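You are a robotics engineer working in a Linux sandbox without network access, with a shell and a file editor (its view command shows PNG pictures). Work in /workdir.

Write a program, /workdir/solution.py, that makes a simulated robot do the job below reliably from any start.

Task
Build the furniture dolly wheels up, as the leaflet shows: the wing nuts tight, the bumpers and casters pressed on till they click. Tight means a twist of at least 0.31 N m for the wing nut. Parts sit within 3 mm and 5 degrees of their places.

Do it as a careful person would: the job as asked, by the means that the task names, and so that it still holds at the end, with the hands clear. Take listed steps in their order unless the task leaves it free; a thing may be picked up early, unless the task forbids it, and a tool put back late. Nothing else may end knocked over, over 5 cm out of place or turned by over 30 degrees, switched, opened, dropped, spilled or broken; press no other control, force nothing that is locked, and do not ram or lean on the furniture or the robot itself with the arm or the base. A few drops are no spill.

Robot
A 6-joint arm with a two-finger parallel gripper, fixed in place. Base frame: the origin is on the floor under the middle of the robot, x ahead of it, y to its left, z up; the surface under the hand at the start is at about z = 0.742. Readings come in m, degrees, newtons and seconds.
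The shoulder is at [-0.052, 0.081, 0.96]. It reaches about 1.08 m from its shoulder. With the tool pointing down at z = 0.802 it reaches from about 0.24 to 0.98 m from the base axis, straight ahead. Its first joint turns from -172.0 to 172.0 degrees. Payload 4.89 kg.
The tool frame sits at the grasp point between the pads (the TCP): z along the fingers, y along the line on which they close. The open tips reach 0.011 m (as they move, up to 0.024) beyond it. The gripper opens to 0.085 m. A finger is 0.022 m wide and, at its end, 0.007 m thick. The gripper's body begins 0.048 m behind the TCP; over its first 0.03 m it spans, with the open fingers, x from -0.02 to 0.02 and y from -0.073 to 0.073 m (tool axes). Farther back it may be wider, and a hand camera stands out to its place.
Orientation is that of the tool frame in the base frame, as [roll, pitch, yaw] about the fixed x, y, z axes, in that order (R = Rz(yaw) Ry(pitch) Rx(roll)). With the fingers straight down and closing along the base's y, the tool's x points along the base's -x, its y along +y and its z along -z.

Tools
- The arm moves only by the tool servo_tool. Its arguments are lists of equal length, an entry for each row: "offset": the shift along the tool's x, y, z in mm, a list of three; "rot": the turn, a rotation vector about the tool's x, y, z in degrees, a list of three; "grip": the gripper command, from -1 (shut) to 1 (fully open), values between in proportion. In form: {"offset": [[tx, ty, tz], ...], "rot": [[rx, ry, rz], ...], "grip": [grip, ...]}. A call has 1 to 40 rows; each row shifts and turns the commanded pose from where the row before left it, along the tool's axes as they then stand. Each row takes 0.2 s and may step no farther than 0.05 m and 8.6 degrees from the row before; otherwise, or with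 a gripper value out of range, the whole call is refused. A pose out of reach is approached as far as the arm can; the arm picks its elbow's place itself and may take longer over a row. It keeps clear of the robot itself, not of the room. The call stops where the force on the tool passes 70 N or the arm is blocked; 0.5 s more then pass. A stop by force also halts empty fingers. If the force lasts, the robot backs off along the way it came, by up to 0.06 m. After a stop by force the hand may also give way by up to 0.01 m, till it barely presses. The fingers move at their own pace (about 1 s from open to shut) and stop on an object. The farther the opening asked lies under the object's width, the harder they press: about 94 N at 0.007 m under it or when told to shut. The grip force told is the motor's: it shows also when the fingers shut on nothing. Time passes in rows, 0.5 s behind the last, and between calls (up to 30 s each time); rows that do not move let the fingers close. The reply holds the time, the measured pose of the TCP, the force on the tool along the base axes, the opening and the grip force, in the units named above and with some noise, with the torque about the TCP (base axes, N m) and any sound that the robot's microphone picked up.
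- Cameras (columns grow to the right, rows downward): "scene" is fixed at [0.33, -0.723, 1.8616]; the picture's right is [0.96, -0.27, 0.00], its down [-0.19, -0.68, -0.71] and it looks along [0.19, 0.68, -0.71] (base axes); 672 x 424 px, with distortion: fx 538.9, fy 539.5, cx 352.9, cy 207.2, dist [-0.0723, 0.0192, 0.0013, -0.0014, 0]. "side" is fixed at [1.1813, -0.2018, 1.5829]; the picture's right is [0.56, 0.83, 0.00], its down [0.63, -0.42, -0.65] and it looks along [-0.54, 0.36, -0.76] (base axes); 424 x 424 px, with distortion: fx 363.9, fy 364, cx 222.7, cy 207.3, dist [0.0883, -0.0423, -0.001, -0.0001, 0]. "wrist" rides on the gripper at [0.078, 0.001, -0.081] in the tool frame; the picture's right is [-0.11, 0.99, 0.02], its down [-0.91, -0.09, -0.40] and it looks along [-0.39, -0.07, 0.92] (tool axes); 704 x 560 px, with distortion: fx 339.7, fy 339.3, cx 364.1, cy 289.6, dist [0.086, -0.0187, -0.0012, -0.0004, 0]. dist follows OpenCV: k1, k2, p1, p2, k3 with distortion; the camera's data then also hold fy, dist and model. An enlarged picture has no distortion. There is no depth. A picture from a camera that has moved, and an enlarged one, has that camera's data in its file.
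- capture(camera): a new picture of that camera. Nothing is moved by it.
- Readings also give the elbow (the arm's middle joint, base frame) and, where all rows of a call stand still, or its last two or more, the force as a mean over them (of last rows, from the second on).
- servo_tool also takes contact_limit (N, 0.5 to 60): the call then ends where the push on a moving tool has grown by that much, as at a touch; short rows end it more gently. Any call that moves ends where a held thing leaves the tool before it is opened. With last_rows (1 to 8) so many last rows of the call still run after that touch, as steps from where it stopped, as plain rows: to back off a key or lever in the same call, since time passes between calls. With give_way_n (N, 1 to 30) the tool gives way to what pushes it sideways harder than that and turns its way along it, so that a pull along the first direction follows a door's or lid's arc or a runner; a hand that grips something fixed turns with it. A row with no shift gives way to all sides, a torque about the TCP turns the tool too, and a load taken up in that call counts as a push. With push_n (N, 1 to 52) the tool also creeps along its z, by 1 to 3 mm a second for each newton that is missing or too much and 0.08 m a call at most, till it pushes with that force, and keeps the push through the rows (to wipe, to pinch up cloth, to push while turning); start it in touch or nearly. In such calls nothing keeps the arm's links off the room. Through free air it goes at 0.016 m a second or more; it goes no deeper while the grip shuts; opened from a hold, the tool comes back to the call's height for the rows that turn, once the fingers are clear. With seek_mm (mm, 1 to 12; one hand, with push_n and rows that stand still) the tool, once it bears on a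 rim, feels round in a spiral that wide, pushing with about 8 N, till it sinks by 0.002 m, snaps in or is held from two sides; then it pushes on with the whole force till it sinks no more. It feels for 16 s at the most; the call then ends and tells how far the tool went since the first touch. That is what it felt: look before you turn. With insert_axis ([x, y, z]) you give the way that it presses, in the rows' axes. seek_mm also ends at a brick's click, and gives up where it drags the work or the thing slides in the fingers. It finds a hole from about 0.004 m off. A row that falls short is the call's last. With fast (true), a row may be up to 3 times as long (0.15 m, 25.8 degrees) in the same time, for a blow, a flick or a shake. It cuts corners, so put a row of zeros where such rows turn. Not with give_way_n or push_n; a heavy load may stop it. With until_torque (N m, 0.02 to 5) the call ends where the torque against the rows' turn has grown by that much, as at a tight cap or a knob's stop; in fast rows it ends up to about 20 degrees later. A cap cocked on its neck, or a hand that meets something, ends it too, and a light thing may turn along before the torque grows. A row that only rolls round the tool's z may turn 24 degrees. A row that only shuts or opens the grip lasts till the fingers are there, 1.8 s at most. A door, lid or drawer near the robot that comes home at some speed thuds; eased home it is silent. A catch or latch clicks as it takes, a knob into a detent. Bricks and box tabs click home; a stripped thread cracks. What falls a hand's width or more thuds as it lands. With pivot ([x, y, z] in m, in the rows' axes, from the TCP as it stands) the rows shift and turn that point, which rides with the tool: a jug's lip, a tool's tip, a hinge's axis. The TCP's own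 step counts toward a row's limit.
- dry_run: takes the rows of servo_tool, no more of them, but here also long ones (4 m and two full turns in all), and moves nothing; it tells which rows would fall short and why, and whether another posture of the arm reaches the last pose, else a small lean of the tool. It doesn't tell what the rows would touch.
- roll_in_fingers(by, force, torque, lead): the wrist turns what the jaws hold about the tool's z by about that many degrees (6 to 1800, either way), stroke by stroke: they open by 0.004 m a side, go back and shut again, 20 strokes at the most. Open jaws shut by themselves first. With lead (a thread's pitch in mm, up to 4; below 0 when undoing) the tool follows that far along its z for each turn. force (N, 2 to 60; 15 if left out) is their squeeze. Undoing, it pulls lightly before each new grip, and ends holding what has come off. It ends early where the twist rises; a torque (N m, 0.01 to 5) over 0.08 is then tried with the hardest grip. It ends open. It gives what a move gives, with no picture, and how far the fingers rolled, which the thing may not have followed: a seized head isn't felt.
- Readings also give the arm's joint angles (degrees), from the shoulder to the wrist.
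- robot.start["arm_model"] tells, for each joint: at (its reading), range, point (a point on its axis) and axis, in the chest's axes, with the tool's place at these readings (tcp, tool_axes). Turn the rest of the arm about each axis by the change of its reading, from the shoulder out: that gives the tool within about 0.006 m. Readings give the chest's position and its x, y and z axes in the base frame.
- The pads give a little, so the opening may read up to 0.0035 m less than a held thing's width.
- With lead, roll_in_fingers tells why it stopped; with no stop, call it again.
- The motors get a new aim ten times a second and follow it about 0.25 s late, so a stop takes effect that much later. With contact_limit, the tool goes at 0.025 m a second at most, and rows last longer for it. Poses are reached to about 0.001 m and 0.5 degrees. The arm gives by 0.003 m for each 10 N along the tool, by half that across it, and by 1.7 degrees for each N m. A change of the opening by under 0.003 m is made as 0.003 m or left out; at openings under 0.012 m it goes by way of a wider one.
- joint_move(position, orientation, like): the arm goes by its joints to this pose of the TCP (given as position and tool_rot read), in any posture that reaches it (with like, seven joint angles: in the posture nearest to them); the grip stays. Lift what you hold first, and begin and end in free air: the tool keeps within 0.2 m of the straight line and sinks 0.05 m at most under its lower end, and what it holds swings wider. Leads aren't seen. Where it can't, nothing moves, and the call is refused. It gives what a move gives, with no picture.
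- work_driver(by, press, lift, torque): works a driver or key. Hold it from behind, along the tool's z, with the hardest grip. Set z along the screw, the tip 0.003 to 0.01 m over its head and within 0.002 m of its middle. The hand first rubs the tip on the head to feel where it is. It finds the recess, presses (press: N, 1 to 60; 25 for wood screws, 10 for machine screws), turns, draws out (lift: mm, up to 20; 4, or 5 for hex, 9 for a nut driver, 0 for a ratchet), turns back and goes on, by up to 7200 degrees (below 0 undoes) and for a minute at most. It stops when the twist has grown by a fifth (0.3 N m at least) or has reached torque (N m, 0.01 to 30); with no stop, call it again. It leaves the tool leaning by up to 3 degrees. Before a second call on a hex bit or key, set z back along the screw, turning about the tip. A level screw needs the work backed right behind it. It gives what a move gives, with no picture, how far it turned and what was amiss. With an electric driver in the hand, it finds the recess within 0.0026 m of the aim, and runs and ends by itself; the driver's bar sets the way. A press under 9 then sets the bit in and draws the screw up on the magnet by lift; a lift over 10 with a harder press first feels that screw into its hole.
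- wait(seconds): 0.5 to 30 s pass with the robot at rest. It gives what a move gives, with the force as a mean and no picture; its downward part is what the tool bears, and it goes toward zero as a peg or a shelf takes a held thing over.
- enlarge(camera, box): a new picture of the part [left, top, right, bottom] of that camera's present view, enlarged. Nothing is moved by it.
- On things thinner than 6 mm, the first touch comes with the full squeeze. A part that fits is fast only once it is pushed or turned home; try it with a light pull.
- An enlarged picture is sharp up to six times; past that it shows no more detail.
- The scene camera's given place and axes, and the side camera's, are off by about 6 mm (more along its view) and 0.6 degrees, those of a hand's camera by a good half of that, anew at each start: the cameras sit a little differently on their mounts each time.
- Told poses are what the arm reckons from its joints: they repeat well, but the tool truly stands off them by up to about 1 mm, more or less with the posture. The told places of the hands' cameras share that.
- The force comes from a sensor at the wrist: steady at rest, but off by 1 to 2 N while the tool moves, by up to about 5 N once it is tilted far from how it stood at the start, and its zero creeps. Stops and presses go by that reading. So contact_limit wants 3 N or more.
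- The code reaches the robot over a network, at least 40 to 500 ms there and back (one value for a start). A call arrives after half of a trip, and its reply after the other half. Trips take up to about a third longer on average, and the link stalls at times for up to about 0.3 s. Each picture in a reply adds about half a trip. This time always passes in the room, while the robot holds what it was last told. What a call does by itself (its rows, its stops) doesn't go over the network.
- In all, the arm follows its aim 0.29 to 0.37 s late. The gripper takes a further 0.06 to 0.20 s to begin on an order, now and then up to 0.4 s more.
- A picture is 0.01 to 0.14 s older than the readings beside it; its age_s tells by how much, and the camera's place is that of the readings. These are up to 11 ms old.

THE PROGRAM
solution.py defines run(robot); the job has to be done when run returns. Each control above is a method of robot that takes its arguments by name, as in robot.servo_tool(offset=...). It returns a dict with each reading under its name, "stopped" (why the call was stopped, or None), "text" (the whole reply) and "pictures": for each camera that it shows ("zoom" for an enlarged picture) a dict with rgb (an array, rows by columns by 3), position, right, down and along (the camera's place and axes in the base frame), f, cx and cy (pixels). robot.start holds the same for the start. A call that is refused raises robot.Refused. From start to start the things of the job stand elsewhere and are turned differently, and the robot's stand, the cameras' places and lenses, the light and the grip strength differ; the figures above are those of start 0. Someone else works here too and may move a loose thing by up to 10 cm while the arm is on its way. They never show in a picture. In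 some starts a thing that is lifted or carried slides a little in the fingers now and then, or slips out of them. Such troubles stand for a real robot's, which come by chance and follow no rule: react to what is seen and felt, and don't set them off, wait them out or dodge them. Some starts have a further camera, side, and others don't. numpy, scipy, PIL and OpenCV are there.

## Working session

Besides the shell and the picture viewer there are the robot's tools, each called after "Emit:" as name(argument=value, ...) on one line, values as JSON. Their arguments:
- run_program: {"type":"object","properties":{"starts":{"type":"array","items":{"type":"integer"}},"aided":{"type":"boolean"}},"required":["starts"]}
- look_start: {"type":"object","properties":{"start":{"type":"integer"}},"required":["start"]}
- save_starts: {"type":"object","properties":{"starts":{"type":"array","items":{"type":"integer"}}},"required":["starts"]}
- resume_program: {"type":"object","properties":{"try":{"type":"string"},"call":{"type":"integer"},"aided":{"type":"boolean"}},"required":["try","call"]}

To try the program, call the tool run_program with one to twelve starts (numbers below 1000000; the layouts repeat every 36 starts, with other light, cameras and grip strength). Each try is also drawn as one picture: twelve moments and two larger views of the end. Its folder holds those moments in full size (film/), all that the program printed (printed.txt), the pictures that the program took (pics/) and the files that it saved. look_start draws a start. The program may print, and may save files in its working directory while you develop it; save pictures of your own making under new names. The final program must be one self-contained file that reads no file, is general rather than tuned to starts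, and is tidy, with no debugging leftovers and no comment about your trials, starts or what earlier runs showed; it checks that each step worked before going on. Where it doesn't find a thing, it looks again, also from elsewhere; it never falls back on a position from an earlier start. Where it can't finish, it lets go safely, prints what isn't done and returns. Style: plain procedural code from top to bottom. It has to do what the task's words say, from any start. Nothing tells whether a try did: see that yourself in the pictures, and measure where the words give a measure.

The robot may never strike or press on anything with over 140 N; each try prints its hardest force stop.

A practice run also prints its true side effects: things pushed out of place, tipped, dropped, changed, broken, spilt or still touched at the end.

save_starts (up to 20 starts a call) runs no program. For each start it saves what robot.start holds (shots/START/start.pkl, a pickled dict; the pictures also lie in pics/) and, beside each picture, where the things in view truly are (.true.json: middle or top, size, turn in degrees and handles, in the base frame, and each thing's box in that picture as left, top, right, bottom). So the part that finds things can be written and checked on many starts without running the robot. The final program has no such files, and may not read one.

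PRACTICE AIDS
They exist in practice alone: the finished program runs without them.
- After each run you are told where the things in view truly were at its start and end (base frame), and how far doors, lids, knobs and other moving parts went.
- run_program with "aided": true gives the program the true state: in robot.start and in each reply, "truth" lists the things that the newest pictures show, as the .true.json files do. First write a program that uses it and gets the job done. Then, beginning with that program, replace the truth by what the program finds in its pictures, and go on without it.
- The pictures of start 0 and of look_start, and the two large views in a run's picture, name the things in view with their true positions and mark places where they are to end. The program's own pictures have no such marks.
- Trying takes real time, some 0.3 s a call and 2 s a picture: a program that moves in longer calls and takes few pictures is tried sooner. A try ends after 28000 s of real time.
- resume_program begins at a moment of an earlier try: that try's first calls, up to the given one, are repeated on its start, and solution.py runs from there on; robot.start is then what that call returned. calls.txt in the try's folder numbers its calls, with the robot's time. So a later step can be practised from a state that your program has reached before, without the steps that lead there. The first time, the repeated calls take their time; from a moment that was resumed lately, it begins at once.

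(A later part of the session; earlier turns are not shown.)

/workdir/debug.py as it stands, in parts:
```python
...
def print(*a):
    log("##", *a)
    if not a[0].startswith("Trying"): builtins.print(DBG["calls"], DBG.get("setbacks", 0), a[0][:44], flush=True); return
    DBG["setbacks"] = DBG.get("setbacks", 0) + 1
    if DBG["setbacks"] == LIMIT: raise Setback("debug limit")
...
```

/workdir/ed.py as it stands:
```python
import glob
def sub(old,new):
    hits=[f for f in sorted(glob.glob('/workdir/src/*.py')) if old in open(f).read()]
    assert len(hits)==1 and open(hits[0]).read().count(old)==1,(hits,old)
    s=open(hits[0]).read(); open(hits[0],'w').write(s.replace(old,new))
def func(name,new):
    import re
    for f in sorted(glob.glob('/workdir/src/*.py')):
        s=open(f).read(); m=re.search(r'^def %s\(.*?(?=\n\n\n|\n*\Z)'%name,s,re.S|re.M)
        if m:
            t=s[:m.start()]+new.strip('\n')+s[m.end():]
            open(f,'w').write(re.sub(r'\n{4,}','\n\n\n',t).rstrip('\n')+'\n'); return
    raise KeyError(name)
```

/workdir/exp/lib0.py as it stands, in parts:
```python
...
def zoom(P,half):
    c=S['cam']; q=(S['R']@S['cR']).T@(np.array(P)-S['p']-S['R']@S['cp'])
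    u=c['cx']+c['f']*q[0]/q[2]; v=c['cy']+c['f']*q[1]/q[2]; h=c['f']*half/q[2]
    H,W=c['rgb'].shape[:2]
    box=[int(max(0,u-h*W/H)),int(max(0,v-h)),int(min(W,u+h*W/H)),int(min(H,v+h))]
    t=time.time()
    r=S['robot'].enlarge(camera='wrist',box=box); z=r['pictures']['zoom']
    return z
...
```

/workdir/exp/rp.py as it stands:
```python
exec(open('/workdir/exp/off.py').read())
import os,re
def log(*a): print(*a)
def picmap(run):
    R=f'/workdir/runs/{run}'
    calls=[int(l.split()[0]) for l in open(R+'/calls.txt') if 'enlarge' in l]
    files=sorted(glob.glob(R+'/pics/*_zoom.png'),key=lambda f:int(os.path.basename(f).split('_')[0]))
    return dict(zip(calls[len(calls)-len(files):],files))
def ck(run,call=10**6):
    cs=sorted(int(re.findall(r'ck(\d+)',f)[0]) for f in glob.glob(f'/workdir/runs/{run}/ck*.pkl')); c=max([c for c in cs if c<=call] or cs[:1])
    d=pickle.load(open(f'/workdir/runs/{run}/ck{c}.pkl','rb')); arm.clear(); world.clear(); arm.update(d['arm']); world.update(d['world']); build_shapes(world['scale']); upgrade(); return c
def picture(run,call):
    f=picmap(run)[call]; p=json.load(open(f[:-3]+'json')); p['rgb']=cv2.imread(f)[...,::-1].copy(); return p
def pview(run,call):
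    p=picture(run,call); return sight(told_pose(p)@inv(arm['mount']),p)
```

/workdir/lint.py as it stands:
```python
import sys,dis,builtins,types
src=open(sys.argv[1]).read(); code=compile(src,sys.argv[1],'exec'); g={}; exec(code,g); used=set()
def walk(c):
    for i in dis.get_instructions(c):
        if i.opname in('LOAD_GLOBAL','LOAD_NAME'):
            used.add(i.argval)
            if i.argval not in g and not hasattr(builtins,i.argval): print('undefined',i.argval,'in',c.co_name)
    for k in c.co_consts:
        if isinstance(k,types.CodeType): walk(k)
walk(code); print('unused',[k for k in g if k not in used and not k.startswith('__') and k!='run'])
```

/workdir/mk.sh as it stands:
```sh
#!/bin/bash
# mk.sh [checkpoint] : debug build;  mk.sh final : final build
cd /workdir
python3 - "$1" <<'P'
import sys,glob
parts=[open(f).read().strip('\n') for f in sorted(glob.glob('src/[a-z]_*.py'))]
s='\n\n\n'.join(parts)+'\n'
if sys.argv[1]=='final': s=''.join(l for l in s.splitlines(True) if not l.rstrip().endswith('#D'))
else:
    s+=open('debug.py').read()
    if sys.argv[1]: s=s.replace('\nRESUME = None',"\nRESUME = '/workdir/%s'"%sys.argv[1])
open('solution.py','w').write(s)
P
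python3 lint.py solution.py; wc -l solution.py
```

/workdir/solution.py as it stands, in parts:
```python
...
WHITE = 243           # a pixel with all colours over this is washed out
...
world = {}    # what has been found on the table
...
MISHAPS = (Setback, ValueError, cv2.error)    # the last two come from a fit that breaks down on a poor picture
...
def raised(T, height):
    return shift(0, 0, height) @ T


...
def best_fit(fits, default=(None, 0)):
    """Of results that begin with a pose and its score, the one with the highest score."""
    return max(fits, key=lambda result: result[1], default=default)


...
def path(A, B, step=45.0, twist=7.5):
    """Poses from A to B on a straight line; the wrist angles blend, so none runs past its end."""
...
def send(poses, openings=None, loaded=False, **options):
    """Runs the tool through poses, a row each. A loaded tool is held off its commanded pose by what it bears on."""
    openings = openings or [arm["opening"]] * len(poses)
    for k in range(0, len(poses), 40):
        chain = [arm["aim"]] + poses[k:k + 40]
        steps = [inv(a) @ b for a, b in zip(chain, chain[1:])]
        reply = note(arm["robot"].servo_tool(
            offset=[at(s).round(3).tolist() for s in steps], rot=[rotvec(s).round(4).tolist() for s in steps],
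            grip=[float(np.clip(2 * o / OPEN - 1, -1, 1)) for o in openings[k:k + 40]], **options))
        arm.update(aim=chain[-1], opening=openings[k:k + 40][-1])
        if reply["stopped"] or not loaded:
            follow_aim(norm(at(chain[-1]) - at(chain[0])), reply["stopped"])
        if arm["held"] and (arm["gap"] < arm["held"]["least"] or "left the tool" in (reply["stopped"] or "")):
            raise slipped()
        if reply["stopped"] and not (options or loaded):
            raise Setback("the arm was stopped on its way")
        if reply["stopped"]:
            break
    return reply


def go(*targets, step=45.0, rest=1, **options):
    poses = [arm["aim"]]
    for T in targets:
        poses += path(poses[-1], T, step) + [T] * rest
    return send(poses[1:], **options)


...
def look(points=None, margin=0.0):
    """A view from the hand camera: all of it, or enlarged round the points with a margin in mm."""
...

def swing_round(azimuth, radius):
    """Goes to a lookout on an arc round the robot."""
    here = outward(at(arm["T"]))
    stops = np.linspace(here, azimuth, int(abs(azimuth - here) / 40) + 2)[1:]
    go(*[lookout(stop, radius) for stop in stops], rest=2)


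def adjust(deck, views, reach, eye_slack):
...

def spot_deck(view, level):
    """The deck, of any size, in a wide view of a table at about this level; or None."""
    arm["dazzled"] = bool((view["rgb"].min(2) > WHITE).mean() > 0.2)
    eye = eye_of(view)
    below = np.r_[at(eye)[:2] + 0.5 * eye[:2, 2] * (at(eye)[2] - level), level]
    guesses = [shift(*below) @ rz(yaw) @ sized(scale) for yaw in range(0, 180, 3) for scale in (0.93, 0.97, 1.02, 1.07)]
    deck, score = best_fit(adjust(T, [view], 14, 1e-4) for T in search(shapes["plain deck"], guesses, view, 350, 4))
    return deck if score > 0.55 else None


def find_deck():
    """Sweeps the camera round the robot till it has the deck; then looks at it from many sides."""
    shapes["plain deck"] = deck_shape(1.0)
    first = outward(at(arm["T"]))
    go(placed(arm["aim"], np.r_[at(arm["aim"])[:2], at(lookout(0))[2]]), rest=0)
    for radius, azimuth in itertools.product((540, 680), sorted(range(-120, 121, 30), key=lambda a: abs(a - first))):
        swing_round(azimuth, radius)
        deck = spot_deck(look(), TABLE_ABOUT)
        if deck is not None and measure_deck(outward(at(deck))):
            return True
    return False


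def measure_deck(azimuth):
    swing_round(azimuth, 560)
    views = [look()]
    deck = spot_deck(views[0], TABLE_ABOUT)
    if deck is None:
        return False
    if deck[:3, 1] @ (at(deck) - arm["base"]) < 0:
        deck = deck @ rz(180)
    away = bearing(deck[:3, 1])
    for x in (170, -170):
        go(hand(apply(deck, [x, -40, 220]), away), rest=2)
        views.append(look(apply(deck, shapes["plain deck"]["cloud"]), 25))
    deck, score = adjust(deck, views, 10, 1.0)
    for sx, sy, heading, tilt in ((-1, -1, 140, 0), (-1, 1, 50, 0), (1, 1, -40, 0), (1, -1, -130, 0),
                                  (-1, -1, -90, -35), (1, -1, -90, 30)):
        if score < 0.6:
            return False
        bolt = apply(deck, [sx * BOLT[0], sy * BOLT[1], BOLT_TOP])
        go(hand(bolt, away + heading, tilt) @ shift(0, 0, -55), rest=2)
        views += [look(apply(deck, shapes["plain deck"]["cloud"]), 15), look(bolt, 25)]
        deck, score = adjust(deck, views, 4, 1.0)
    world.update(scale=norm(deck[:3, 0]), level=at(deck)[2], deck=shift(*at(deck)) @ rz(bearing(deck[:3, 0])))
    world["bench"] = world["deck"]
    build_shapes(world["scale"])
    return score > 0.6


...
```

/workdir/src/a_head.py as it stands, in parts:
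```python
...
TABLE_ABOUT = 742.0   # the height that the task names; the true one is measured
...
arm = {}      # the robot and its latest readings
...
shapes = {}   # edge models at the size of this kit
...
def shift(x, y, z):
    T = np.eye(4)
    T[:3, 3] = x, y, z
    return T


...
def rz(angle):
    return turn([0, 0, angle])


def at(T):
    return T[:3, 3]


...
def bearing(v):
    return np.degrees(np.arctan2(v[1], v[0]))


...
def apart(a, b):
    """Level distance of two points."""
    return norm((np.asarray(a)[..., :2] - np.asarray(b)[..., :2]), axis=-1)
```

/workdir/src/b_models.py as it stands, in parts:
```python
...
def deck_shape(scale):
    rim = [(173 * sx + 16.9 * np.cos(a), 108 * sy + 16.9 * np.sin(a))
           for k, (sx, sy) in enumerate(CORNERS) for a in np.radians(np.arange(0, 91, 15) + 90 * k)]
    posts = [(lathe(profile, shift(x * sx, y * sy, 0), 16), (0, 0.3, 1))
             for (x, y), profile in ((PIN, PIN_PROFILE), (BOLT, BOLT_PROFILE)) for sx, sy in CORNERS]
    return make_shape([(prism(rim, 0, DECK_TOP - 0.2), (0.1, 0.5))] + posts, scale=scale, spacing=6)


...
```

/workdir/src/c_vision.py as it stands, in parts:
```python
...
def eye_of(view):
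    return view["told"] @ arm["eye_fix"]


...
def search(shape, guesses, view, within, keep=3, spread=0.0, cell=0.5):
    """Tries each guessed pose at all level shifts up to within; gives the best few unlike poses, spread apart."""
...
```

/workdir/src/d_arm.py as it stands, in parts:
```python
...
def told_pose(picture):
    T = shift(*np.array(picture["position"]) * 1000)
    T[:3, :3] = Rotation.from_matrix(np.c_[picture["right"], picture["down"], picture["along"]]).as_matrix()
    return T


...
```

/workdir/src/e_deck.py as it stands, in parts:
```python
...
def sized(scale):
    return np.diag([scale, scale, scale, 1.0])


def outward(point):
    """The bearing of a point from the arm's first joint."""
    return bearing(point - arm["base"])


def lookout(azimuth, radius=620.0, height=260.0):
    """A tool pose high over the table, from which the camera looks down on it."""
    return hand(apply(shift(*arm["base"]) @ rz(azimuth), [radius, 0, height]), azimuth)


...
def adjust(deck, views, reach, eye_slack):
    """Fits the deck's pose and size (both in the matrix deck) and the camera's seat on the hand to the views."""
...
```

Emit:
run_program(starts=[20,21,22,23,24,25,26,27,28,29])

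```text
start 20: the program ran to its end; ended at 1471 s after 919 calls; force stops 0; side effects: none; picture: runs/054_start20/film.png
truly, at the start (base frame, m): caster batten middle [0.718, 0.364, 0.744], turned -1.0 degrees; caster batten middle [0.66, 0.461, 0.744], turned -7.0 degrees; washer middle [0.647, -0.195, 0.751], turned -91.0 degrees; washer middle [0.721, -0.195, 0.751], turned -73.0 degrees; washer middle [0.797, -0.194, 0.751], turned 93.0 degrees; washer middle [0.87, -0.193, 0.751], turned 91.0 degrees; corner bumper middle [0.756, 0.535, 0.739], turned -5.0 degrees; wing nut middle [0.642, -0.375, 0.742], turned -72.0 degrees; caster middle [0.913, -0.381, 0.746], turned -133.0 degrees; corner bumper middle [0.566, 0.536, 0.739], turned -52.0 degrees; wing nut middle [0.792, -0.251, 0.75], turned 120.0 degrees; caster middle [0.721, -0.126, 0.767], turned -89.0 degrees; corner bumper middle [0.526, 0.594, 0.739], turned -63.0 degrees; wing nut middle [0.802, -0.367, 0.742], turned 164.0 degrees; caster middle [0.96, -0.116, 0.746], turned -96.0 degrees; corner bumper middle [0.674, 0.562, 0.739], turned 88.0 degrees
truly, at the end (base frame, m): caster batten middle [0.802, 0.133, 0.761], turned -90.0 degrees; caster batten middle [0.687, 0.132, 0.761], turned -90.0 degrees; washer middle [0.802, 0.177, 0.772], turned -65.0 degrees; washer middle [0.686, 0.177, 0.772], turned -16.0 degrees; washer middle [0.801, 0.088, 0.772], turned 121.0 degrees; washer middle [0.687, 0.088, 0.772], turned 119.0 degrees; corner bumper middle [0.64, 0.296, 0.756], turned -14.0 degrees; wing nut middle [0.801, 0.177, 0.783], turned -70.0 degrees; caster middle [0.686, 0.248, 0.786], turned -90.0 degrees; corner bumper middle [0.847, -0.031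, 0.756], turned -112.0 degrees; wing nut middle [0.686, 0.177, 0.783], turned 101.0 degrees; caster middle [0.802, 0.011, 0.786], turned -90.0 degrees; corner bumper middle [0.641, -0.031, 0.756], turned -143.0 degrees; wing nut middle [0.801, 0.088, 0.783], turned 107.0 degrees; caster middle [0.802, 0.249, 0.786], turned -89.0 degrees; corner bumper middle [0.847, 0.296, 0.756], turned 70.0 degrees
Trying again: the bumper is not where it was seen.
The dolly is built.

start 21: the program ran to its end; ended at 142 s after 44 calls; force stops 0; side effects: none; picture: runs/054_start21/film.png
truly, at the start (base frame, m): caster batten middle [0.396, 0.442, 0.745], turned 35.0 degrees; caster batten middle [0.287, 0.505, 0.745], turned 26.0 degrees; washer middle [0.585, -0.09, 0.752], turned 143.0 degrees; washer middle [0.642, -0.045, 0.752], turned 129.0 degrees; washer middle [0.702, 0.003, 0.752], turned 129.0 degrees; washer middle [0.761, 0.047, 0.752], turned 109.0 degrees; corner bumper middle [0.199, 0.633, 0.74], turned -155.0 degrees; wing nut middle [0.764, -0.217, 0.743], turned -60.0 degrees; caster middle [0.543, -0.036, 0.768], turned -42.0 degrees; corner bumper middle [0.243, 0.55, 0.74], turned -2.0 degrees; wing nut middle [0.717, -0.23, 0.743], turned 18.0 degrees; caster middle [0.402, 0.094, 0.747], turned 132.0 degrees; corner bumper middle [0.341, 0.689, 0.74], turned -59.0 degrees; wing nut middle [0.486, -0.064, 0.743], turned 94.0 degrees; caster middle [0.823, 0.154, 0.747], turned 55.0 degrees; corner bumper middle [0.504, 0.592, 0.74], turned 106.0 degrees
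truly, at the end (base frame, m): caster batten middle [0.396, 0.442, 0.745], turned 35.0 degrees; caster batten middle [0.287, 0.505, 0.745], turned 26.0 degrees; washer middle [0.585, -0.09, 0.752], turned 143.0 degrees; washer middle [0.642, -0.045, 0.752], turned 129.0 degrees; washer middle [0.702, 0.003, 0.752], turned 129.0 degrees; washer middle [0.761, 0.047, 0.752], turned 109.0 degrees; corner bumper middle [0.199, 0.633, 0.74], turned -155.0 degrees; wing nut middle [0.764, -0.217, 0.743], turned -60.0 degrees; caster middle [0.543, -0.036, 0.768], turned -42.0 degrees; corner bumper middle [0.243, 0.55, 0.74], turned -2.0 degrees; wing nut middle [0.717, -0.23, 0.743], turned 18.0 degrees; caster middle [0.402, 0.094, 0.747], turned 132.0 degrees; corner bumper middle [0.341, 0.689, 0.74], turned -59.0 degrees; wing nut middle [0.486, -0.064, 0.743], turned 94.0 degrees; caster middle [0.823, 0.154, 0.747], turned 55.0 degrees; corner bumper middle [0.504, 0.592, 0.74], turned 106.0 degrees
Giving up: row 1 steps farther than a row can; nothing moved.
Not done: 4 x bumper, 2 x batten, 4 x washer, 4 x nut, 4 x caster.

start 22: the program ran to its end; ended at 1394 s after 881 calls; force stops 0; side effects: none; picture: runs/054_start22/film.png
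truly, at the start (base frame, m): caster batten middle [0.284, 0.672, 0.75], turned 46.0 degrees; caster batten middle [0.228, 0.712, 0.75], turned 43.0 degrees; washer middle [0.65, 0.221, 0.758], turned 131.0 degrees; washer middle [0.703, 0.275, 0.758], turned -65.0 degrees; washer middle [0.758, 0.332, 0.758], turned 152.0 degrees; washer middle [0.812, 0.389, 0.758], turned 144.0 degrees; corner bumper middle [0.329, 0.896, 0.745], turned -124.0 degrees; wing nut middle [0.805, 0.094, 0.748], turned -16.0 degrees; caster middle [0.598, 0.271, 0.774], turned -45.0 degrees; corner bumper middle [0.031, 0.794, 0.745], turned 65.0 degrees; wing nut middle [0.917, 0.396, 0.748], turned -117.0 degrees; caster middle [0.927, 0.525, 0.752], turned -175.0 degrees; corner bumper middle [0.157, 0.816, 0.745], turned -58.0 degrees; wing nut middle [0.834, 0.153, 0.748], turned -119.0 degrees; caster middle [0.912, 0.226, 0.752], turned -115.0 degrees; corner bumper middle [0.057, 0.705, 0.745], turned 77.0 degrees
truly, at the end (base frame, m): caster batten middle [0.519, 0.574, 0.767], turned -46.0 degrees; caster batten middle [0.431, 0.492, 0.767], turned -46.0 degrees; washer middle [0.486, 0.608, 0.779], turned -170.0 degrees; washer middle [0.399, 0.525, 0.779], turned -36.0 degrees; washer middle [0.551, 0.54, 0.779], turned 170.0 degrees; washer middle [0.463, 0.457, 0.779], turned 160.0 degrees; corner bumper middle [0.279, 0.583, 0.762], turned -129.0 degrees; wing nut middle [0.487, 0.608, 0.791], turned 117.0 degrees; caster middle [0.607, 0.481, 0.794], turned -47.0 degrees; corner bumper middle [0.515, 0.334, 0.762], turned -1.0 degrees; wing nut middle [0.464, 0.458, 0.791], turned -67.0 degrees; caster middle [0.347, 0.58, 0.794], turned -46.0 degrees; corner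 bumper middle [0.435, 0.732, 0.762], turned -86.0 degrees; wing nut middle [0.399, 0.525, 0.791], turned -58.0 degrees; caster middle [0.519, 0.399, 0.794], turned -46.0 degrees; corner bumper middle [0.671, 0.483, 0.762], turned 30.0 degrees
The dolly is built.

start 23: the program ran to its end; ended at 1494 s after 870 calls; force stops 0; side effects: none; picture: runs/054_start23/film.png
truly, at the start (base frame, m): caster batten middle [0.221, 0.705, 0.754], turned -129.0 degrees; caster batten middle [0.159, 0.76, 0.754], turned 49.0 degrees; washer middle [0.619, 0.269, 0.761], turned -32.0 degrees; washer middle [0.672, 0.325, 0.761], turned 133.0 degrees; washer middle [0.723, 0.381, 0.761], turned -42.0 degrees; washer middle [0.776, 0.434, 0.761], turned -63.0 degrees; corner bumper middle [-0.002, 0.775, 0.749], turned 31.0 degrees; wing nut middle [0.49, 0.268, 0.752], turned 128.0 degrees; caster middle [0.57, 0.319, 0.777], turned -44.0 degrees; corner bumper middle [0.161, 0.988, 0.749], turned 93.0 degrees; wing nut middle [0.697, 0.148, 0.752], turned -141.0 degrees; caster middle [0.835, 0.226, 0.756], turned -100.0 degrees; corner bumper middle [0.1, 0.968, 0.749], turned 66.0 degrees; wing nut middle [0.432, 0.329, 0.752], turned -45.0 degrees; caster middle [0.674, 0.427, 0.777], turned -44.0 degrees; corner bumper middle [0.27, 0.943, 0.749], turned 27.0 degrees
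truly, at the end (base frame, m): caster batten middle [0.468, 0.599, 0.771], turned 141.0 degrees; caster batten middle [0.393, 0.509, 0.771], turned -40.0 degrees; washer middle [0.432, 0.627, 0.782], turned 28.0 degrees; washer middle [0.359, 0.538, 0.782], turned 162.0 degrees; washer middle [0.502, 0.57, 0.782], turned 14.0 degrees; washer middle [0.428, 0.48, 0.782], turned -38.0 degrees; corner bumper middle [0.624, 0.528, 0.766], turned -31.0 degrees; wing nut middle [0.358, 0.538, 0.793], turned -86.0 degrees; caster middle [0.563, 0.521, 0.796], turned -40.0 degrees; corner bumper middle [0.236, 0.579, 0.766], turned 84.0 degrees; wing nut middle [0.502, 0.57, 0.793], turned -41.0 degrees; caster middle [0.377, 0.674, 0.796], turned -38.0 degrees; corner bumper middle [0.369, 0.74, 0.766], turned 47.0 degrees; wing nut middle [0.433, 0.628, 0.793], turned 150.0 degrees; caster middle [0.488, 0.43, 0.796], turned -40.0 degrees; corner bumper middle [0.491, 0.367, 0.766], turned -19.0 degrees
Trying again: the caster slipped out of the fingers.
The dolly is built.

start 24: the program ran to its end; ended at 1466 s after 911 calls; force stops 0; side effects: none; picture: runs/054_start24/film.png
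truly, at the start (base frame, m): caster batten middle [0.274, 0.61, 0.749], turned 62.0 degrees; caster batten middle [0.226, 0.678, 0.749], turned 54.0 degrees; washer middle [0.68, 0.177, 0.757], turned -55.0 degrees; washer middle [0.742, 0.225, 0.757], turned -41.0 degrees; washer middle [0.804, 0.271, 0.757], turned -40.0 degrees; washer middle [0.866, 0.318, 0.757], turned 142.0 degrees; corner bumper middle [0.202, 0.865, 0.744], turned -10.0 degrees; wing nut middle [0.822, 0.315, 0.755], turned -36.0 degrees; caster middle [0.636, 0.234, 0.774], turned -53.0 degrees; corner bumper middle [0.142, 0.728, 0.744], turned 177.0 degrees; wing nut middle [0.728, 0.048, 0.747], turned -94.0 degrees; caster middle [0.474, 0.27, 0.752], turned 62.0 degrees; corner bumper middle [0.528, 0.826, 0.744], turned -164.0 degrees; wing nut middle [0.786, 0.12, 0.747], turned 33.0 degrees; caster middle [0.887, 0.104, 0.752], turned 21.0 degrees; corner bumper middle [0.04, 0.671, 0.744], turned -82.0 degrees
truly, at the end (base frame, m): caster batten middle [0.532, 0.528, 0.767], turned -40.0 degrees; caster batten middle [0.454, 0.436, 0.767], turned -40.0 degrees; washer middle [0.496, 0.558, 0.778], turned 11.0 degrees; washer middle [0.417, 0.465, 0.778], turned -9.0 degrees; washer middle [0.567, 0.497, 0.778], turned -18.0 degrees; washer middle [0.489, 0.405, 0.778], turned 165.0 degrees; corner bumper middle [0.432, 0.676, 0.762], turned -30.0 degrees; wing nut middle [0.568, 0.497, 0.79], turned 127.0 degrees; caster middle [0.63, 0.445, 0.793], turned -40.0 degrees; corner bumper middle [0.554, 0.287, 0.762], turned 120.0 degrees; wing nut middle [0.496, 0.558, 0.79], turned 121.0 degrees; caster middle [0.552, 0.353, 0.793], turned -40.0 degrees; corner bumper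 middle [0.291, 0.51, 0.762], turned -115.0 degrees; wing nut middle [0.418, 0.466, 0.79], turned 120.0 degrees; caster middle [0.439, 0.607, 0.793], turned -39.0 degrees; corner bumper middle [0.695, 0.453, 0.762], turned -127.0 degrees
The dolly is built.

start 25: the program ran to its end; ended at 1867 s after 947 calls; force stops 0; side effects: none; picture: runs/054_start25/film.png
truly, at the start (base frame, m): caster batten middle [0.502, 0.623, 0.751], turned 34.0 degrees; caster batten middle [0.361, 0.63, 0.751], turned 44.0 degrees; washer middle [0.668, 0.039, 0.759], turned 143.0 degrees; washer middle [0.733, 0.083, 0.759], turned 124.0 degrees; washer middle [0.795, 0.126, 0.759], turned 149.0 degrees; washer middle [0.859, 0.169, 0.759], turned 140.0 degrees; corner bumper middle [0.218, 0.739, 0.747], turned -50.0 degrees; wing nut middle [0.759, 0.016, 0.757], turned -73.0 degrees; caster middle [0.886, 0.325, 0.754], turned -167.0 degrees; corner bumper middle [0.308, 0.794, 0.747], turned 173.0 degrees; wing nut middle [0.959, 0.072, 0.749], turned -21.0 degrees; caster middle [0.692, 0.141, 0.775], turned -56.0 degrees; corner bumper middle [0.561, 0.843, 0.747], turned -8.0 degrees; wing nut middle [0.844, -0.056, 0.749], turned 102.0 degrees; caster middle [0.756, 0.184, 0.775], turned -60.0 degrees; corner bumper middle [0.389, 0.827, 0.747], turned 15.0 degrees
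truly, at the end (base frame, m): caster batten middle [0.523, 0.337, 0.769], turned -56.0 degrees; caster batten middle [0.621, 0.404, 0.769], turned -56.0 degrees; washer middle [0.596, 0.442, 0.78], turned -174.0 degrees; washer middle [0.497, 0.376, 0.78], turned 176.0 degrees; washer middle [0.648, 0.365, 0.78], turned -163.0 degrees; washer middle [0.549, 0.299, 0.78], turned 149.0 degrees; corner bumper middle [0.756, 0.288, 0.764], turned -96.0 degrees; wing nut middle [0.597, 0.442, 0.792], turned -85.0 degrees; caster middle [0.456, 0.437, 0.795], turned -56.0 degrees; corner bumper middle [0.578, 0.169, 0.764], turned 117.0 degrees; wing nut middle [0.549, 0.298, 0.792], turned -93.0 degrees; caster middle [0.692, 0.298, 0.795], turned -56.0 degrees; corner bumper middle [0.389, 0.452, 0.764], turned -20.0 degrees; wing nut middle [0.648, 0.365, 0.792], turned 101.0 degrees; caster middle [0.594, 0.232, 0.795], turned -56.0 degrees; corner bumper middle [0.568, 0.571, 0.764], turned -9.0 degrees
Trying again: the caster slipped out of the fingers.
Trying again: the caster slipped out of the fingers.
Trying again: the caster is not on its place.
Trying again: the caster slipped out of the fingers.
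Trying again: the caster is not on its place.
The dolly is built.

start 26: the program ran to its end; ended at 1968 s after 1135 calls; force stops 0; side effects: none; picture: runs/054_start26/film.png
truly, at the start (base frame, m): caster batten middle [0.166, 0.598, 0.759], turned 53.0 degrees; caster batten middle [0.097, 0.663, 0.759], turned 41.0 degrees; washer middle [0.514, 0.127, 0.767], turned -46.0 degrees; washer middle [0.567, 0.179, 0.767], turned -46.0 degrees; washer middle [0.621, 0.231, 0.767], turned -46.0 degrees; washer middle [0.675, 0.283, 0.767], turned -46.0 degrees; corner bumper middle [-0.058, 0.755, 0.754], turned 45.0 degrees; wing nut middle [0.564, 0.1, 0.765], turned 68.0 degrees; caster middle [0.466, 0.176, 0.782], turned -46.0 degrees; corner bumper middle [0.178, 0.841, 0.754], turned 173.0 degrees; wing nut middle [0.742, 0.157, 0.757], turned 7.0 degrees; caster middle [0.635, 0.018, 0.762], turned -108.0 degrees; corner bumper middle [0.241, 0.929, 0.754], turned 150.0 degrees; wing nut middle [0.69, 0.472, 0.757], turned 46.0 degrees; caster middle [0.842, 0.297, 0.762], turned 25.0 degrees; corner bumper middle [0.39, 0.689, 0.754], turned 163.0 degrees
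truly, at the end (base frame, m): caster batten middle [0.4, 0.501, 0.776], turned -46.0 degrees; caster batten middle [0.317, 0.42, 0.776], turned -46.0 degrees; washer middle [0.37, 0.533, 0.787], turned 20.0 degrees; washer middle [0.286, 0.452, 0.787], turned 4.0 degrees; washer middle [0.432, 0.468, 0.787], turned 17.0 degrees; washer middle [0.349, 0.388, 0.787], turned -170.0 degrees; corner bumper middle [0.399, 0.27, 0.771], turned -20.0 degrees; wing nut middle [0.287, 0.453, 0.798], turned -82.0 degrees; caster middle [0.485, 0.412, 0.801], turned -46.0 degrees; corner bumper middle [0.32, 0.651, 0.771], turned 158.0 degrees; wing nut middle [0.432, 0.468, 0.798], turned -88.0 degrees; caster middle [0.403, 0.332, 0.801], turned -46.0 degrees; corner bumper middle [0.171, 0.507, 0.771], turned 132.0 degrees; wing nut middle [0.349, 0.388, 0.798], turned -89.0 degrees; caster middle [0.237, 0.504, 0.801], turned -46.0 degrees; corner bumper middle [0.548, 0.414, 0.771], turned 127.0 degrees
Trying again: the fingers did not shut on the washer.
Trying again: the washer is not where it was seen.
Trying again: the washer slipped out of the fingers.
Trying again: the washer is not on its place.
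Trying again: the fingers did not shut on the washer.
Trying again: the fingers did not shut on the washer.
Trying again: the fingers did not shut on the washer.
Trying again: the nut is not where it was seen.
Trying again: the caster slipped out of the fingers.
Trying again: the caster is not where it was seen.
The dolly is built.

start 27: the program ran to its end; ended at 1322 s after 807 calls; force stops 0; side effects: none; picture: runs/054_start27/film.png
truly, at the start (base frame, m): caster batten middle [0.198, 0.739, 0.76], turned 50.0 degrees; caster batten middle [0.067, 0.732, 0.759], turned 59.0 degrees; washer middle [0.587, 0.189, 0.768], turned 131.0 degrees; washer middle [0.638, 0.257, 0.768], turned 160.0 degrees; washer middle [0.686, 0.321, 0.768], turned 164.0 degrees; washer middle [0.734, 0.389, 0.768], turned -51.0 degrees; corner bumper middle [-0.116, 0.663, 0.754], turned -34.0 degrees; wing nut middle [0.399, 0.297, 0.757], turned -25.0 degrees; caster middle [0.527, 0.234, 0.785], turned -36.0 degrees; corner bumper middle [0.076, 0.87, 0.754], turned -107.0 degrees; wing nut middle [0.906, 0.545, 0.757], turned 119.0 degrees; caster middle [0.576, 0.301, 0.785], turned -24.0 degrees; corner bumper middle [0.262, 0.966, 0.754], turned 34.0 degrees; wing nut middle [0.766, 0.504, 0.757], turned 2.0 degrees; caster middle [0.741, 0.116, 0.762], turned 20.0 degrees; corner bumper middle [-0.039, 0.824, 0.754], turned -116.0 degrees
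truly, at the end (base frame, m): caster batten middle [0.367, 0.455, 0.778], turned -35.0 degrees; caster batten middle [0.441, 0.56, 0.778], turned -35.0 degrees; washer middle [0.399, 0.588, 0.79], turned -177.0 degrees; washer middle [0.326, 0.483, 0.79], turned -151.0 degrees; washer middle [0.48, 0.532, 0.79], turned -162.0 degrees; washer middle [0.408, 0.428, 0.79], turned -38.0 degrees; corner bumper middle [0.618, 0.499, 0.773], turned -141.0 degrees; wing nut middle [0.399, 0.589, 0.803], turned 150.0 degrees; caster middle [0.552, 0.483, 0.806], turned -35.0 degrees; corner bumper middle [0.319, 0.705, 0.773], turned -173.0 degrees; wing nut middle [0.408, 0.427, 0.803], turned 133.0 degrees; caster middle [0.478, 0.378, 0.806], turned -35.0 degrees; corner bumper middle [0.189, 0.517, 0.773], turned 22.0 degrees; wing nut middle [0.481, 0.532, 0.803], turned 138.0 degrees; caster middle [0.335, 0.633, 0.806], turned -35.0 degrees; corner bumper middle [0.488, 0.311, 0.773], turned 151.0 degrees
Trying again: the bumper is not where it was seen.
The dolly is built.

start 28: the program ran to its end; ended at 1356 s after 846 calls; force stops 0; side effects: none; picture: runs/054_start28/film.png
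truly, at the start (base frame, m): caster batten middle [0.346, 0.665, 0.756], turned 43.0 degrees; caster batten middle [0.308, 0.722, 0.756], turned 40.0 degrees; washer middle [0.667, 0.137, 0.764], turned -37.0 degrees; washer middle [0.712, 0.2, 0.764], turned 132.0 degrees; washer middle [0.755, 0.264, 0.764], turned -55.0 degrees; washer middle [0.8, 0.328, 0.764], turned 148.0 degrees; corner bumper middle [0.219, 0.882, 0.751], turned 118.0 degrees; wing nut middle [0.661, 0.064, 0.754], turned 126.0 degrees; caster middle [0.529, 0.235, 0.759], turned -14.0 degrees; corner bumper middle [0.177, 0.728, 0.751], turned 125.0 degrees; wing nut middle [0.454, 0.307, 0.754], turned 170.0 degrees; caster middle [0.822, 0.058, 0.759], turned -117.0 degrees; corner bumper middle [0.448, 0.874, 0.751], turned 37.0 degrees; wing nut middle [0.755, 0.495, 0.754], turned -19.0 degrees; caster middle [0.699, 0.305, 0.78], turned -35.0 degrees; corner bumper middle [0.413, 0.935, 0.751], turned -127.0 degrees
truly, at the end (base frame, m): caster batten middle [0.573, 0.538, 0.773], turned -48.0 degrees; caster batten middle [0.482, 0.458, 0.773], turned -48.0 degrees; washer middle [0.542, 0.573, 0.785], turned 18.0 degrees; washer middle [0.452, 0.493, 0.785], turned 150.0 degrees; washer middle [0.604, 0.502, 0.785], turned -24.0 degrees; washer middle [0.513, 0.423, 0.785], turned 167.0 degrees; corner bumper middle [0.561, 0.298, 0.769], turned 59.0 degrees; wing nut middle [0.452, 0.492, 0.797], turned -153.0 degrees; caster middle [0.567, 0.362, 0.8], turned -48.0 degrees; corner bumper middle [0.722, 0.442, 0.769], turned 116.0 degrees; wing nut middle [0.542, 0.572, 0.797], turned -149.0 degrees; caster middle [0.492, 0.628, 0.8], turned -48.0 degrees; corner bumper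 middle [0.495, 0.697, 0.769], turned 27.0 degrees; wing nut middle [0.514, 0.423, 0.797], turned 24.0 degrees; caster middle [0.658, 0.443, 0.8], turned -48.0 degrees; corner bumper middle [0.334, 0.553, 0.769], turned -135.0 degrees
The dolly is built.

start 29: the program ran to its end; ended at 1371 s after 874 calls; force stops 0; side effects: none; picture: runs/054_start29/film.png
truly, at the start (base frame, m): caster batten middle [0.414, 0.719, 0.757], turned 41.0 degrees; caster batten middle [0.371, 0.773, 0.757], turned 40.0 degrees; washer middle [0.669, 0.126, 0.766], turned 137.0 degrees; washer middle [0.731, 0.179, 0.766], turned 128.0 degrees; washer middle [0.796, 0.235, 0.766], turned -34.0 degrees; washer middle [0.859, 0.289, 0.766], turned 137.0 degrees; corner bumper middle [0.186, 0.659, 0.752], turned 169.0 degrees; wing nut middle [0.533, 0.21, 0.755], turned -113.0 degrees; caster middle [0.855, 0.058, 0.76], turned -70.0 degrees; corner bumper middle [0.182, 0.747, 0.752], turned 100.0 degrees; wing nut middle [0.748, 0.012, 0.755], turned -119.0 degrees; caster middle [0.681, 0.239, 0.783], turned -36.0 degrees; corner bumper middle [0.206, 0.835, 0.752], turned 85.0 degrees; wing nut middle [0.782, 0.484, 0.755], turned 142.0 degrees; caster middle [0.745, 0.293, 0.783], turned -50.0 degrees; corner bumper middle [0.275, 0.934, 0.752], turned 93.0 degrees
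truly, at the end (base frame, m): caster batten middle [0.574, 0.524, 0.776], turned -49.0 degrees; caster batten middle [0.478, 0.437, 0.776], turned -49.0 degrees; washer middle [0.541, 0.562, 0.789], turned 179.0 degrees; washer middle [0.444, 0.476, 0.789], turned -168.0 degrees; washer middle [0.608, 0.485, 0.789], turned 2.0 degrees; washer middle [0.51, 0.4, 0.789], turned 155.0 degrees; corner bumper middle [0.736, 0.419, 0.771], turned 124.0 degrees; wing nut middle [0.542, 0.561, 0.801], turned 0.0 degrees; caster middle [0.488, 0.622, 0.804], turned -49.0 degrees; corner bumper middle [0.561, 0.265, 0.771], turned 60.0 degrees; wing nut middle [0.444, 0.475, 0.801], turned -9.0 degrees; caster middle [0.665, 0.42, 0.804], turned -48.0 degrees; corner bumper middle [0.491, 0.696, 0.771], turned 56.0 degrees; wing nut middle [0.608, 0.486, 0.801], turned -18.0 degrees; caster middle [0.569, 0.334, 0.804], turned -48.0 degrees; corner bumper middle [0.316, 0.542, 0.771], turned 74.0 degrees
Trying again: the bumper slipped out of the fingers.
Trying again: the bumper is not on its place.
Trying again: the batten slipped out of the fingers.
The dolly is built.
```

```bash
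cd /workdir && tr '\n' ';' < runs/054_start21/calls.txt | sed 's/ s servo_tool/ s/g; s/ s enlarge/ e/g' | cut -c1-700; echo; python3 - <<'E'
import cv2,glob,numpy as np
fs=sorted(glob.glob('runs/054_start21/pics/*zoom.png')); print(len(fs),[int(cv2.imread(f).mean()) for f in fs])
ims=[cv2.resize(cv2.imread(f),(469,373),interpolation=cv2.INTER_AREA) for f in fs[:3]]
cv2.imwrite('v/c.png',np.hstack(ims))
E
```

```text
1 2.0 s;2 4.2 s;3 4.2 e;4 7.6 s;5 7.7 e;6 10.9 s;7 11.0 e;8 18.1 s;9 18.2 e;10 25.2 s;11 25.3 e;12 33.5 s;13 33.6 e;14 43.3 s;15 43.4 e;16 46.9 s;17 46.9 e;18 55.4 s;19 55.5 e;20 65.1 s;21 67.9 s;22 68.0 e;23 71.5 s;24 71.6 e;25 81.4 s;26 83.8 s;27 83.9 e;28 87.8 s;29 87.8 e;30 91.6 s;31 91.7 e;32 99.5 s;33 99.6 e;34 107.2 s;35 107.3 e;36 116.9 s;37 117.0 e;38 126.6 s;39 128.9 s;40 129.0 e;41 132.6 s;42 132.6 e;43 142.2 s;

19 [105, 97, 96, 104, 87, 98, 105, 91, 91, 95, 93, 104, 96, 103, 118, 85, 102, 100, 90]
```

View /workdir/v/c.png

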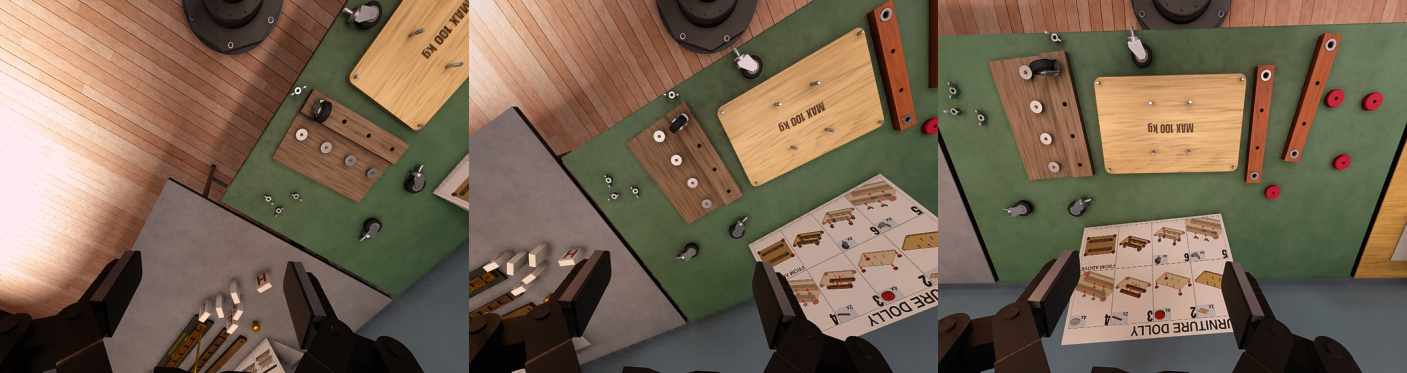

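```bash
cd /workdir && cat > exp/t33.py <<'E'
exec(open('/workdir/exp/rp.py').read())
run='054_start21'
ck('047_start47',0); arm.update(eye_fix=np.eye(4),dazzled=False,held=None,gap=85); shapes["plain deck"]=deck_shape(1.0)
M=picmap(run)
print([(c,round(outward(at(told_pose(picture(run,c))))),round(apart(at(told_pose(picture(run,c))),arm['base']))) for c in M])
arm['mount']=inv(lookout(0,540))@told_pose(picture(run,5))
for c in (5,7):
    view=pview(run,c); eye=eye_of(view); level=TABLE_ABOUT
    below = np.r_[at(eye)[:2] + 0.5 * eye[:2, 2] * (at(eye)[2] - level), level]
    for scales in ((0.93, 0.97, 1.02, 1.07),(0.87,0.9)):
        guesses = [shift(*below) @ rz(yaw) @ sized(scale) for yaw in range(0, 180, 3) for scale in scales]
        for T in search(shapes["plain deck"], guesses, view, 350, 4)[:3]:
            D,s=adjust(T,[view],14,1e-4)
            print(c,at(T).round(),round(bearing(T[:3,0])),norm(T[:3,0]).round(2),'->',at(D).round(),round(bearing(D[:3,0]),1),norm(D[:3,0]).round(3),round(s,2))
E
python3 exp/t33.py
```

```text
[(3, -30, 455), (5, 0, 455), (7, 28, 475), (9, -60, 454), (11, 30, 455), (13, -90, 454), (15, 60, 456), (17, 30, 475), (19, -100, 426), (22, 90, 455), (24, 120, 455), (27, -30, 595), (29, 0, 595), (31, 28, 475), (33, -60, 595), (35, 30, 595), (37, -90, 595), (40, 60, 593), (42, 30, 476)]
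5 [518. 242. 742.] 123 0.93 -> [516. 241. 741.] 123.5 0.903 0.87
5 [550. 316. 742.] 33 0.97 -> [548. 321. 742.] 33.5 0.97 0.32
5 [504. 218. 742.] 123 1.07 -> [502. 217. 743.] 123.7 1.086 0.4
5 [518. 235. 742.] 123 0.9 -> [516. 240. 742.] 123.5 0.9 0.87
5 [539. 204. 742.] 123 0.9 -> [540. 203. 742.] 123.6 0.901 0.35
5 [637. -20. 742.] 39 0.87 -> [637. -19. 742.] 38.2 0.874 0.33
7 [518. 265. 742.] 123 0.97 -> [516. 265. 742.] 123.5 0.97 0.38
7 [483. 296. 742.] 126 0.93 -> [485. 300. 741.] 125.1 0.916 0.36
7 [504. 230. 742.] 126 1.07 -> [505. 229. 742.] 125.6 1.082 0.3
7 [515. 251. 742.] 123 0.9 -> [516. 250. 742.] 123.5 0.904 0.9
7 [532. 226. 742.] 123 0.9 -> [534. 222. 742.] 123.5 0.903 0.3
7 [483. 303. 742.] 126 0.9 -> [484. 301. 742.] 125.2 0.909 0.35
```

```bash
cd /workdir && grep -l "out of reach" runs/0[2-5]*/log.txt | tr '\n' ' '; cat > exp/e45.py <<'E'
import sys; sys.path.insert(0,'/workdir')
from ed import *
func('swing_round','''
def swing_round(azimuth, radius):
    """Rises, and goes to a lookout on an arc round the robot."""
    here = outward(at(arm["T"]))
    stops = [lookout(stop, radius) for stop in np.linspace(here, azimuth, int(abs(azimuth - here) / 40) + 2)[1:]]
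    go(raised(arm["aim"], stops[0][2, 3] - arm["aim"][2, 3]), *stops, rest=2)
''')
func('spot_deck','''
def spot_deck(view, seen=()):
    """The deck, of any size, in a wide view of the table; or None. Poses in which it was just seen are tried too."""
    arm["dazzled"] = bool((view["rgb"].min(2) > WHITE).mean() > 0.2)
    eye = eye_of(view)
    below = shift(*at(eye)[:2] + 0.5 * eye[:2, 2] * (at(eye)[2] - TABLE_ABOUT), TABLE_ABOUT)
    guesses = [below @ rz(yaw) @ sized(scale) for yaw in range(0, 180, 3) for scale in np.geomspace(0.86, 1.15, 9)]
    starts = search(shapes["plain deck"], guesses, view, 350, 4) + list(seen)
    deck, score = best_fit(adjust(T, [view], 14, 1e-4) for T in starts)
    return deck if score > 0.55 else None
''')
func('find_deck','''
def find_deck():
    """Sweeps the camera round the robot till it has the deck; then looks at it from many sides."""
    shapes["plain deck"] = deck_shape(1.0)
    first = outward(at(arm["T"]))
    for radius, azimuth in itertools.product((540, 680), sorted(range(-90, 91, 30), key=lambda a: abs(a - first))):
        try:
            swing_round(azimuth, radius)
            deck = spot_deck(look())
            if deck is not None and measure_deck(deck):
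                return True
        except MISHAPS as setback:
            print("Trying again: %s." % setback)
    return False
''')
sub('''def measure_deck(azimuth):
    swing_round(azimuth, 560)
    views = [look()]
    deck = spot_deck(views[0], TABLE_ABOUT)
''','''def measure_deck(deck):
    """Finds the table's height, the kit's size and the camera's true seat from views of the deck; tells if it could."""
    swing_round(outward(at(deck)), 560)
    views = [look()]
    deck = spot_deck(views[0], [deck])
''')
sub('''        if reply["stopped"] and not (options or loaded):
''','''        if (reply["stopped"] or "out of reach" in reply["text"]) and not (options or loaded):
''')
E
python3 exp/e45.py; ./mk.sh final; awk 'length>120' solution.py; cat > exp/t34.py <<'E'
exec(open('/workdir/exp/rp.py').read())
o=[]
for run in sorted(os.path.basename(d) for p in ('043','044','047','052') for d in glob.glob(f'/workdir/runs/{p}_*')):
    c=[int(l.split()[0]) for l in open(f'/workdir/runs/{run}/log.txt') if ' deck [' in l and 'check' not in l]
    if not c: continue
    ck(run,0); arm.update(eye_fix=np.eye(4),held=None,gap=85); shapes["plain deck"]=deck_shape(1.0)
    t=time.time(); D=spot_deck(pview(run,c[0]-22))
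    o.append('%s:%s'%(run[9:],'MISS' if D is None else '%.0f/%.2f'%(apart(at(D),at(world['bench'])),norm(D[:3,0]))))
print(*o,'%.1fs'%(time.time()-t))
E
python3 exp/t34.py
```

```text
runs/029_start8/log.txt runs/044_start47/log.txt unused []
1959 solution.py
36:2/1.03 37:2/1.03 38:4/1.07 39:6/1.04 40:4/1.00 41:5/1.02 42:6/0.97 43:4/0.91 44:3/1.00 45:1/1.03 46:3/1.01 54:3/0.97 48:3/1.07 49:3/1.06 50:4/1.08 51:1/1.00 52:3/1.02 53:5/0.97 55:7/1.10 78:6/0.97 79:5/0.93 80:3/1.02 90:3/0.96 47:4/1.03 109:5/1.02 122:1/1.09 145:5/1.02 157:3/1.06 162:5/0.96 191:6/1.01 252:4/1.03 267:5/1.00 1.6s
```

```bash
cd /workdir && ls && wc solution.py && python3 -c "import ast;ast.parse(open('solution.py').read());print('ok')" && grep -n "open(\|pickle\|log.txt" solution.py | head; diff final_1.py solution.py | head -80
```

```text
debug.py
ed.py
exp
final_1.py
lg.sh
lint.py
mk.sh
mont.py
pics
pm.py
runs
sb.sh
shots
solution.py
src
src_021
src_043
start0
tr.sh
v
 1959 13059 95586 solution.py
ok
594c594
<         if reply["stopped"] and not (options or loaded):
---
>         if (reply["stopped"] or "out of reach" in reply["text"]) and not (options or loaded):
677c677
<     """Goes to a lookout on an arc round the robot."""
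---
>     """Rises, and goes to a lookout on an arc round the robot."""
679,680c679,680
<     stops = np.linspace(here, azimuth, int(abs(azimuth - here) / 40) + 2)[1:]
<     go(*[lookout(stop, radius) for stop in stops], rest=2)
---
>     stops = [lookout(stop, radius) for stop in np.linspace(here, azimuth, int(abs(azimuth - here) / 40) + 2)[1:]]
>     go(raised(arm["aim"], stops[0][2, 3] - arm["aim"][2, 3]), *stops, rest=2)
704,705c704,705
< def spot_deck(view, level):
<     """The deck, of any size, in a wide view of a table at about this level; or None."""
---
> def spot_deck(view, seen=()):
>     """The deck, of any size, in a wide view of the table; or None. Poses in which it was just seen are tried too."""
708,710c708,711
<     below = np.r_[at(eye)[:2] + 0.5 * eye[:2, 2] * (at(eye)[2] - level), level]
<     guesses = [shift(*below) @ rz(yaw) @ sized(scale) for yaw in range(0, 180, 3) for scale in (0.93, 0.97, 1.02, 1.07)]
<     deck, score = best_fit(adjust(T, [view], 14, 1e-4) for T in search(shapes["plain deck"], guesses, view, 350, 4))
---
>     below = shift(*at(eye)[:2] + 0.5 * eye[:2, 2] * (at(eye)[2] - TABLE_ABOUT), TABLE_ABOUT)
>     guesses = [below @ rz(yaw) @ sized(scale) for yaw in range(0, 180, 3) for scale in np.geomspace(0.86, 1.15, 9)]
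>     starts = search(shapes["plain deck"], guesses, view, 350, 4) + list(seen)
>     deck, score = best_fit(adjust(T, [view], 14, 1e-4) for T in starts)
718,723c719,726
<     go(placed(arm["aim"], np.r_[at(arm["aim"])[:2], at(lookout(0))[2]]), rest=0)
<     for radius, azimuth in itertools.product((540, 680), sorted(range(-120, 121, 30), key=lambda a: abs(a - first))):
<         swing_round(azimuth, radius)
<         deck = spot_deck(look(), TABLE_ABOUT)
<         if deck is not None and measure_deck(outward(at(deck))):
<             return True
---
>     for radius, azimuth in itertools.product((540, 680), sorted(range(-90, 91, 30), key=lambda a: abs(a - first))):
>         try:
>             swing_round(azimuth, radius)
>             deck = spot_deck(look())
>             if deck is not None and measure_deck(deck):
>                 return True
>         except MISHAPS as setback:
>             print("Trying again: %s." % setback)
727,728c730,732
< def measure_deck(azimuth):
<     swing_round(azimuth, 560)
---
> def measure_deck(deck):
>     """Finds the table's height, the kit's size and the camera's true seat from views of the deck; tells if it could."""
>     swing_round(outward(at(deck)), 560)
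730c734
<     deck = spot_deck(views[0], TABLE_ABOUT)
---
>     deck = spot_deck(views[0], [deck])
```

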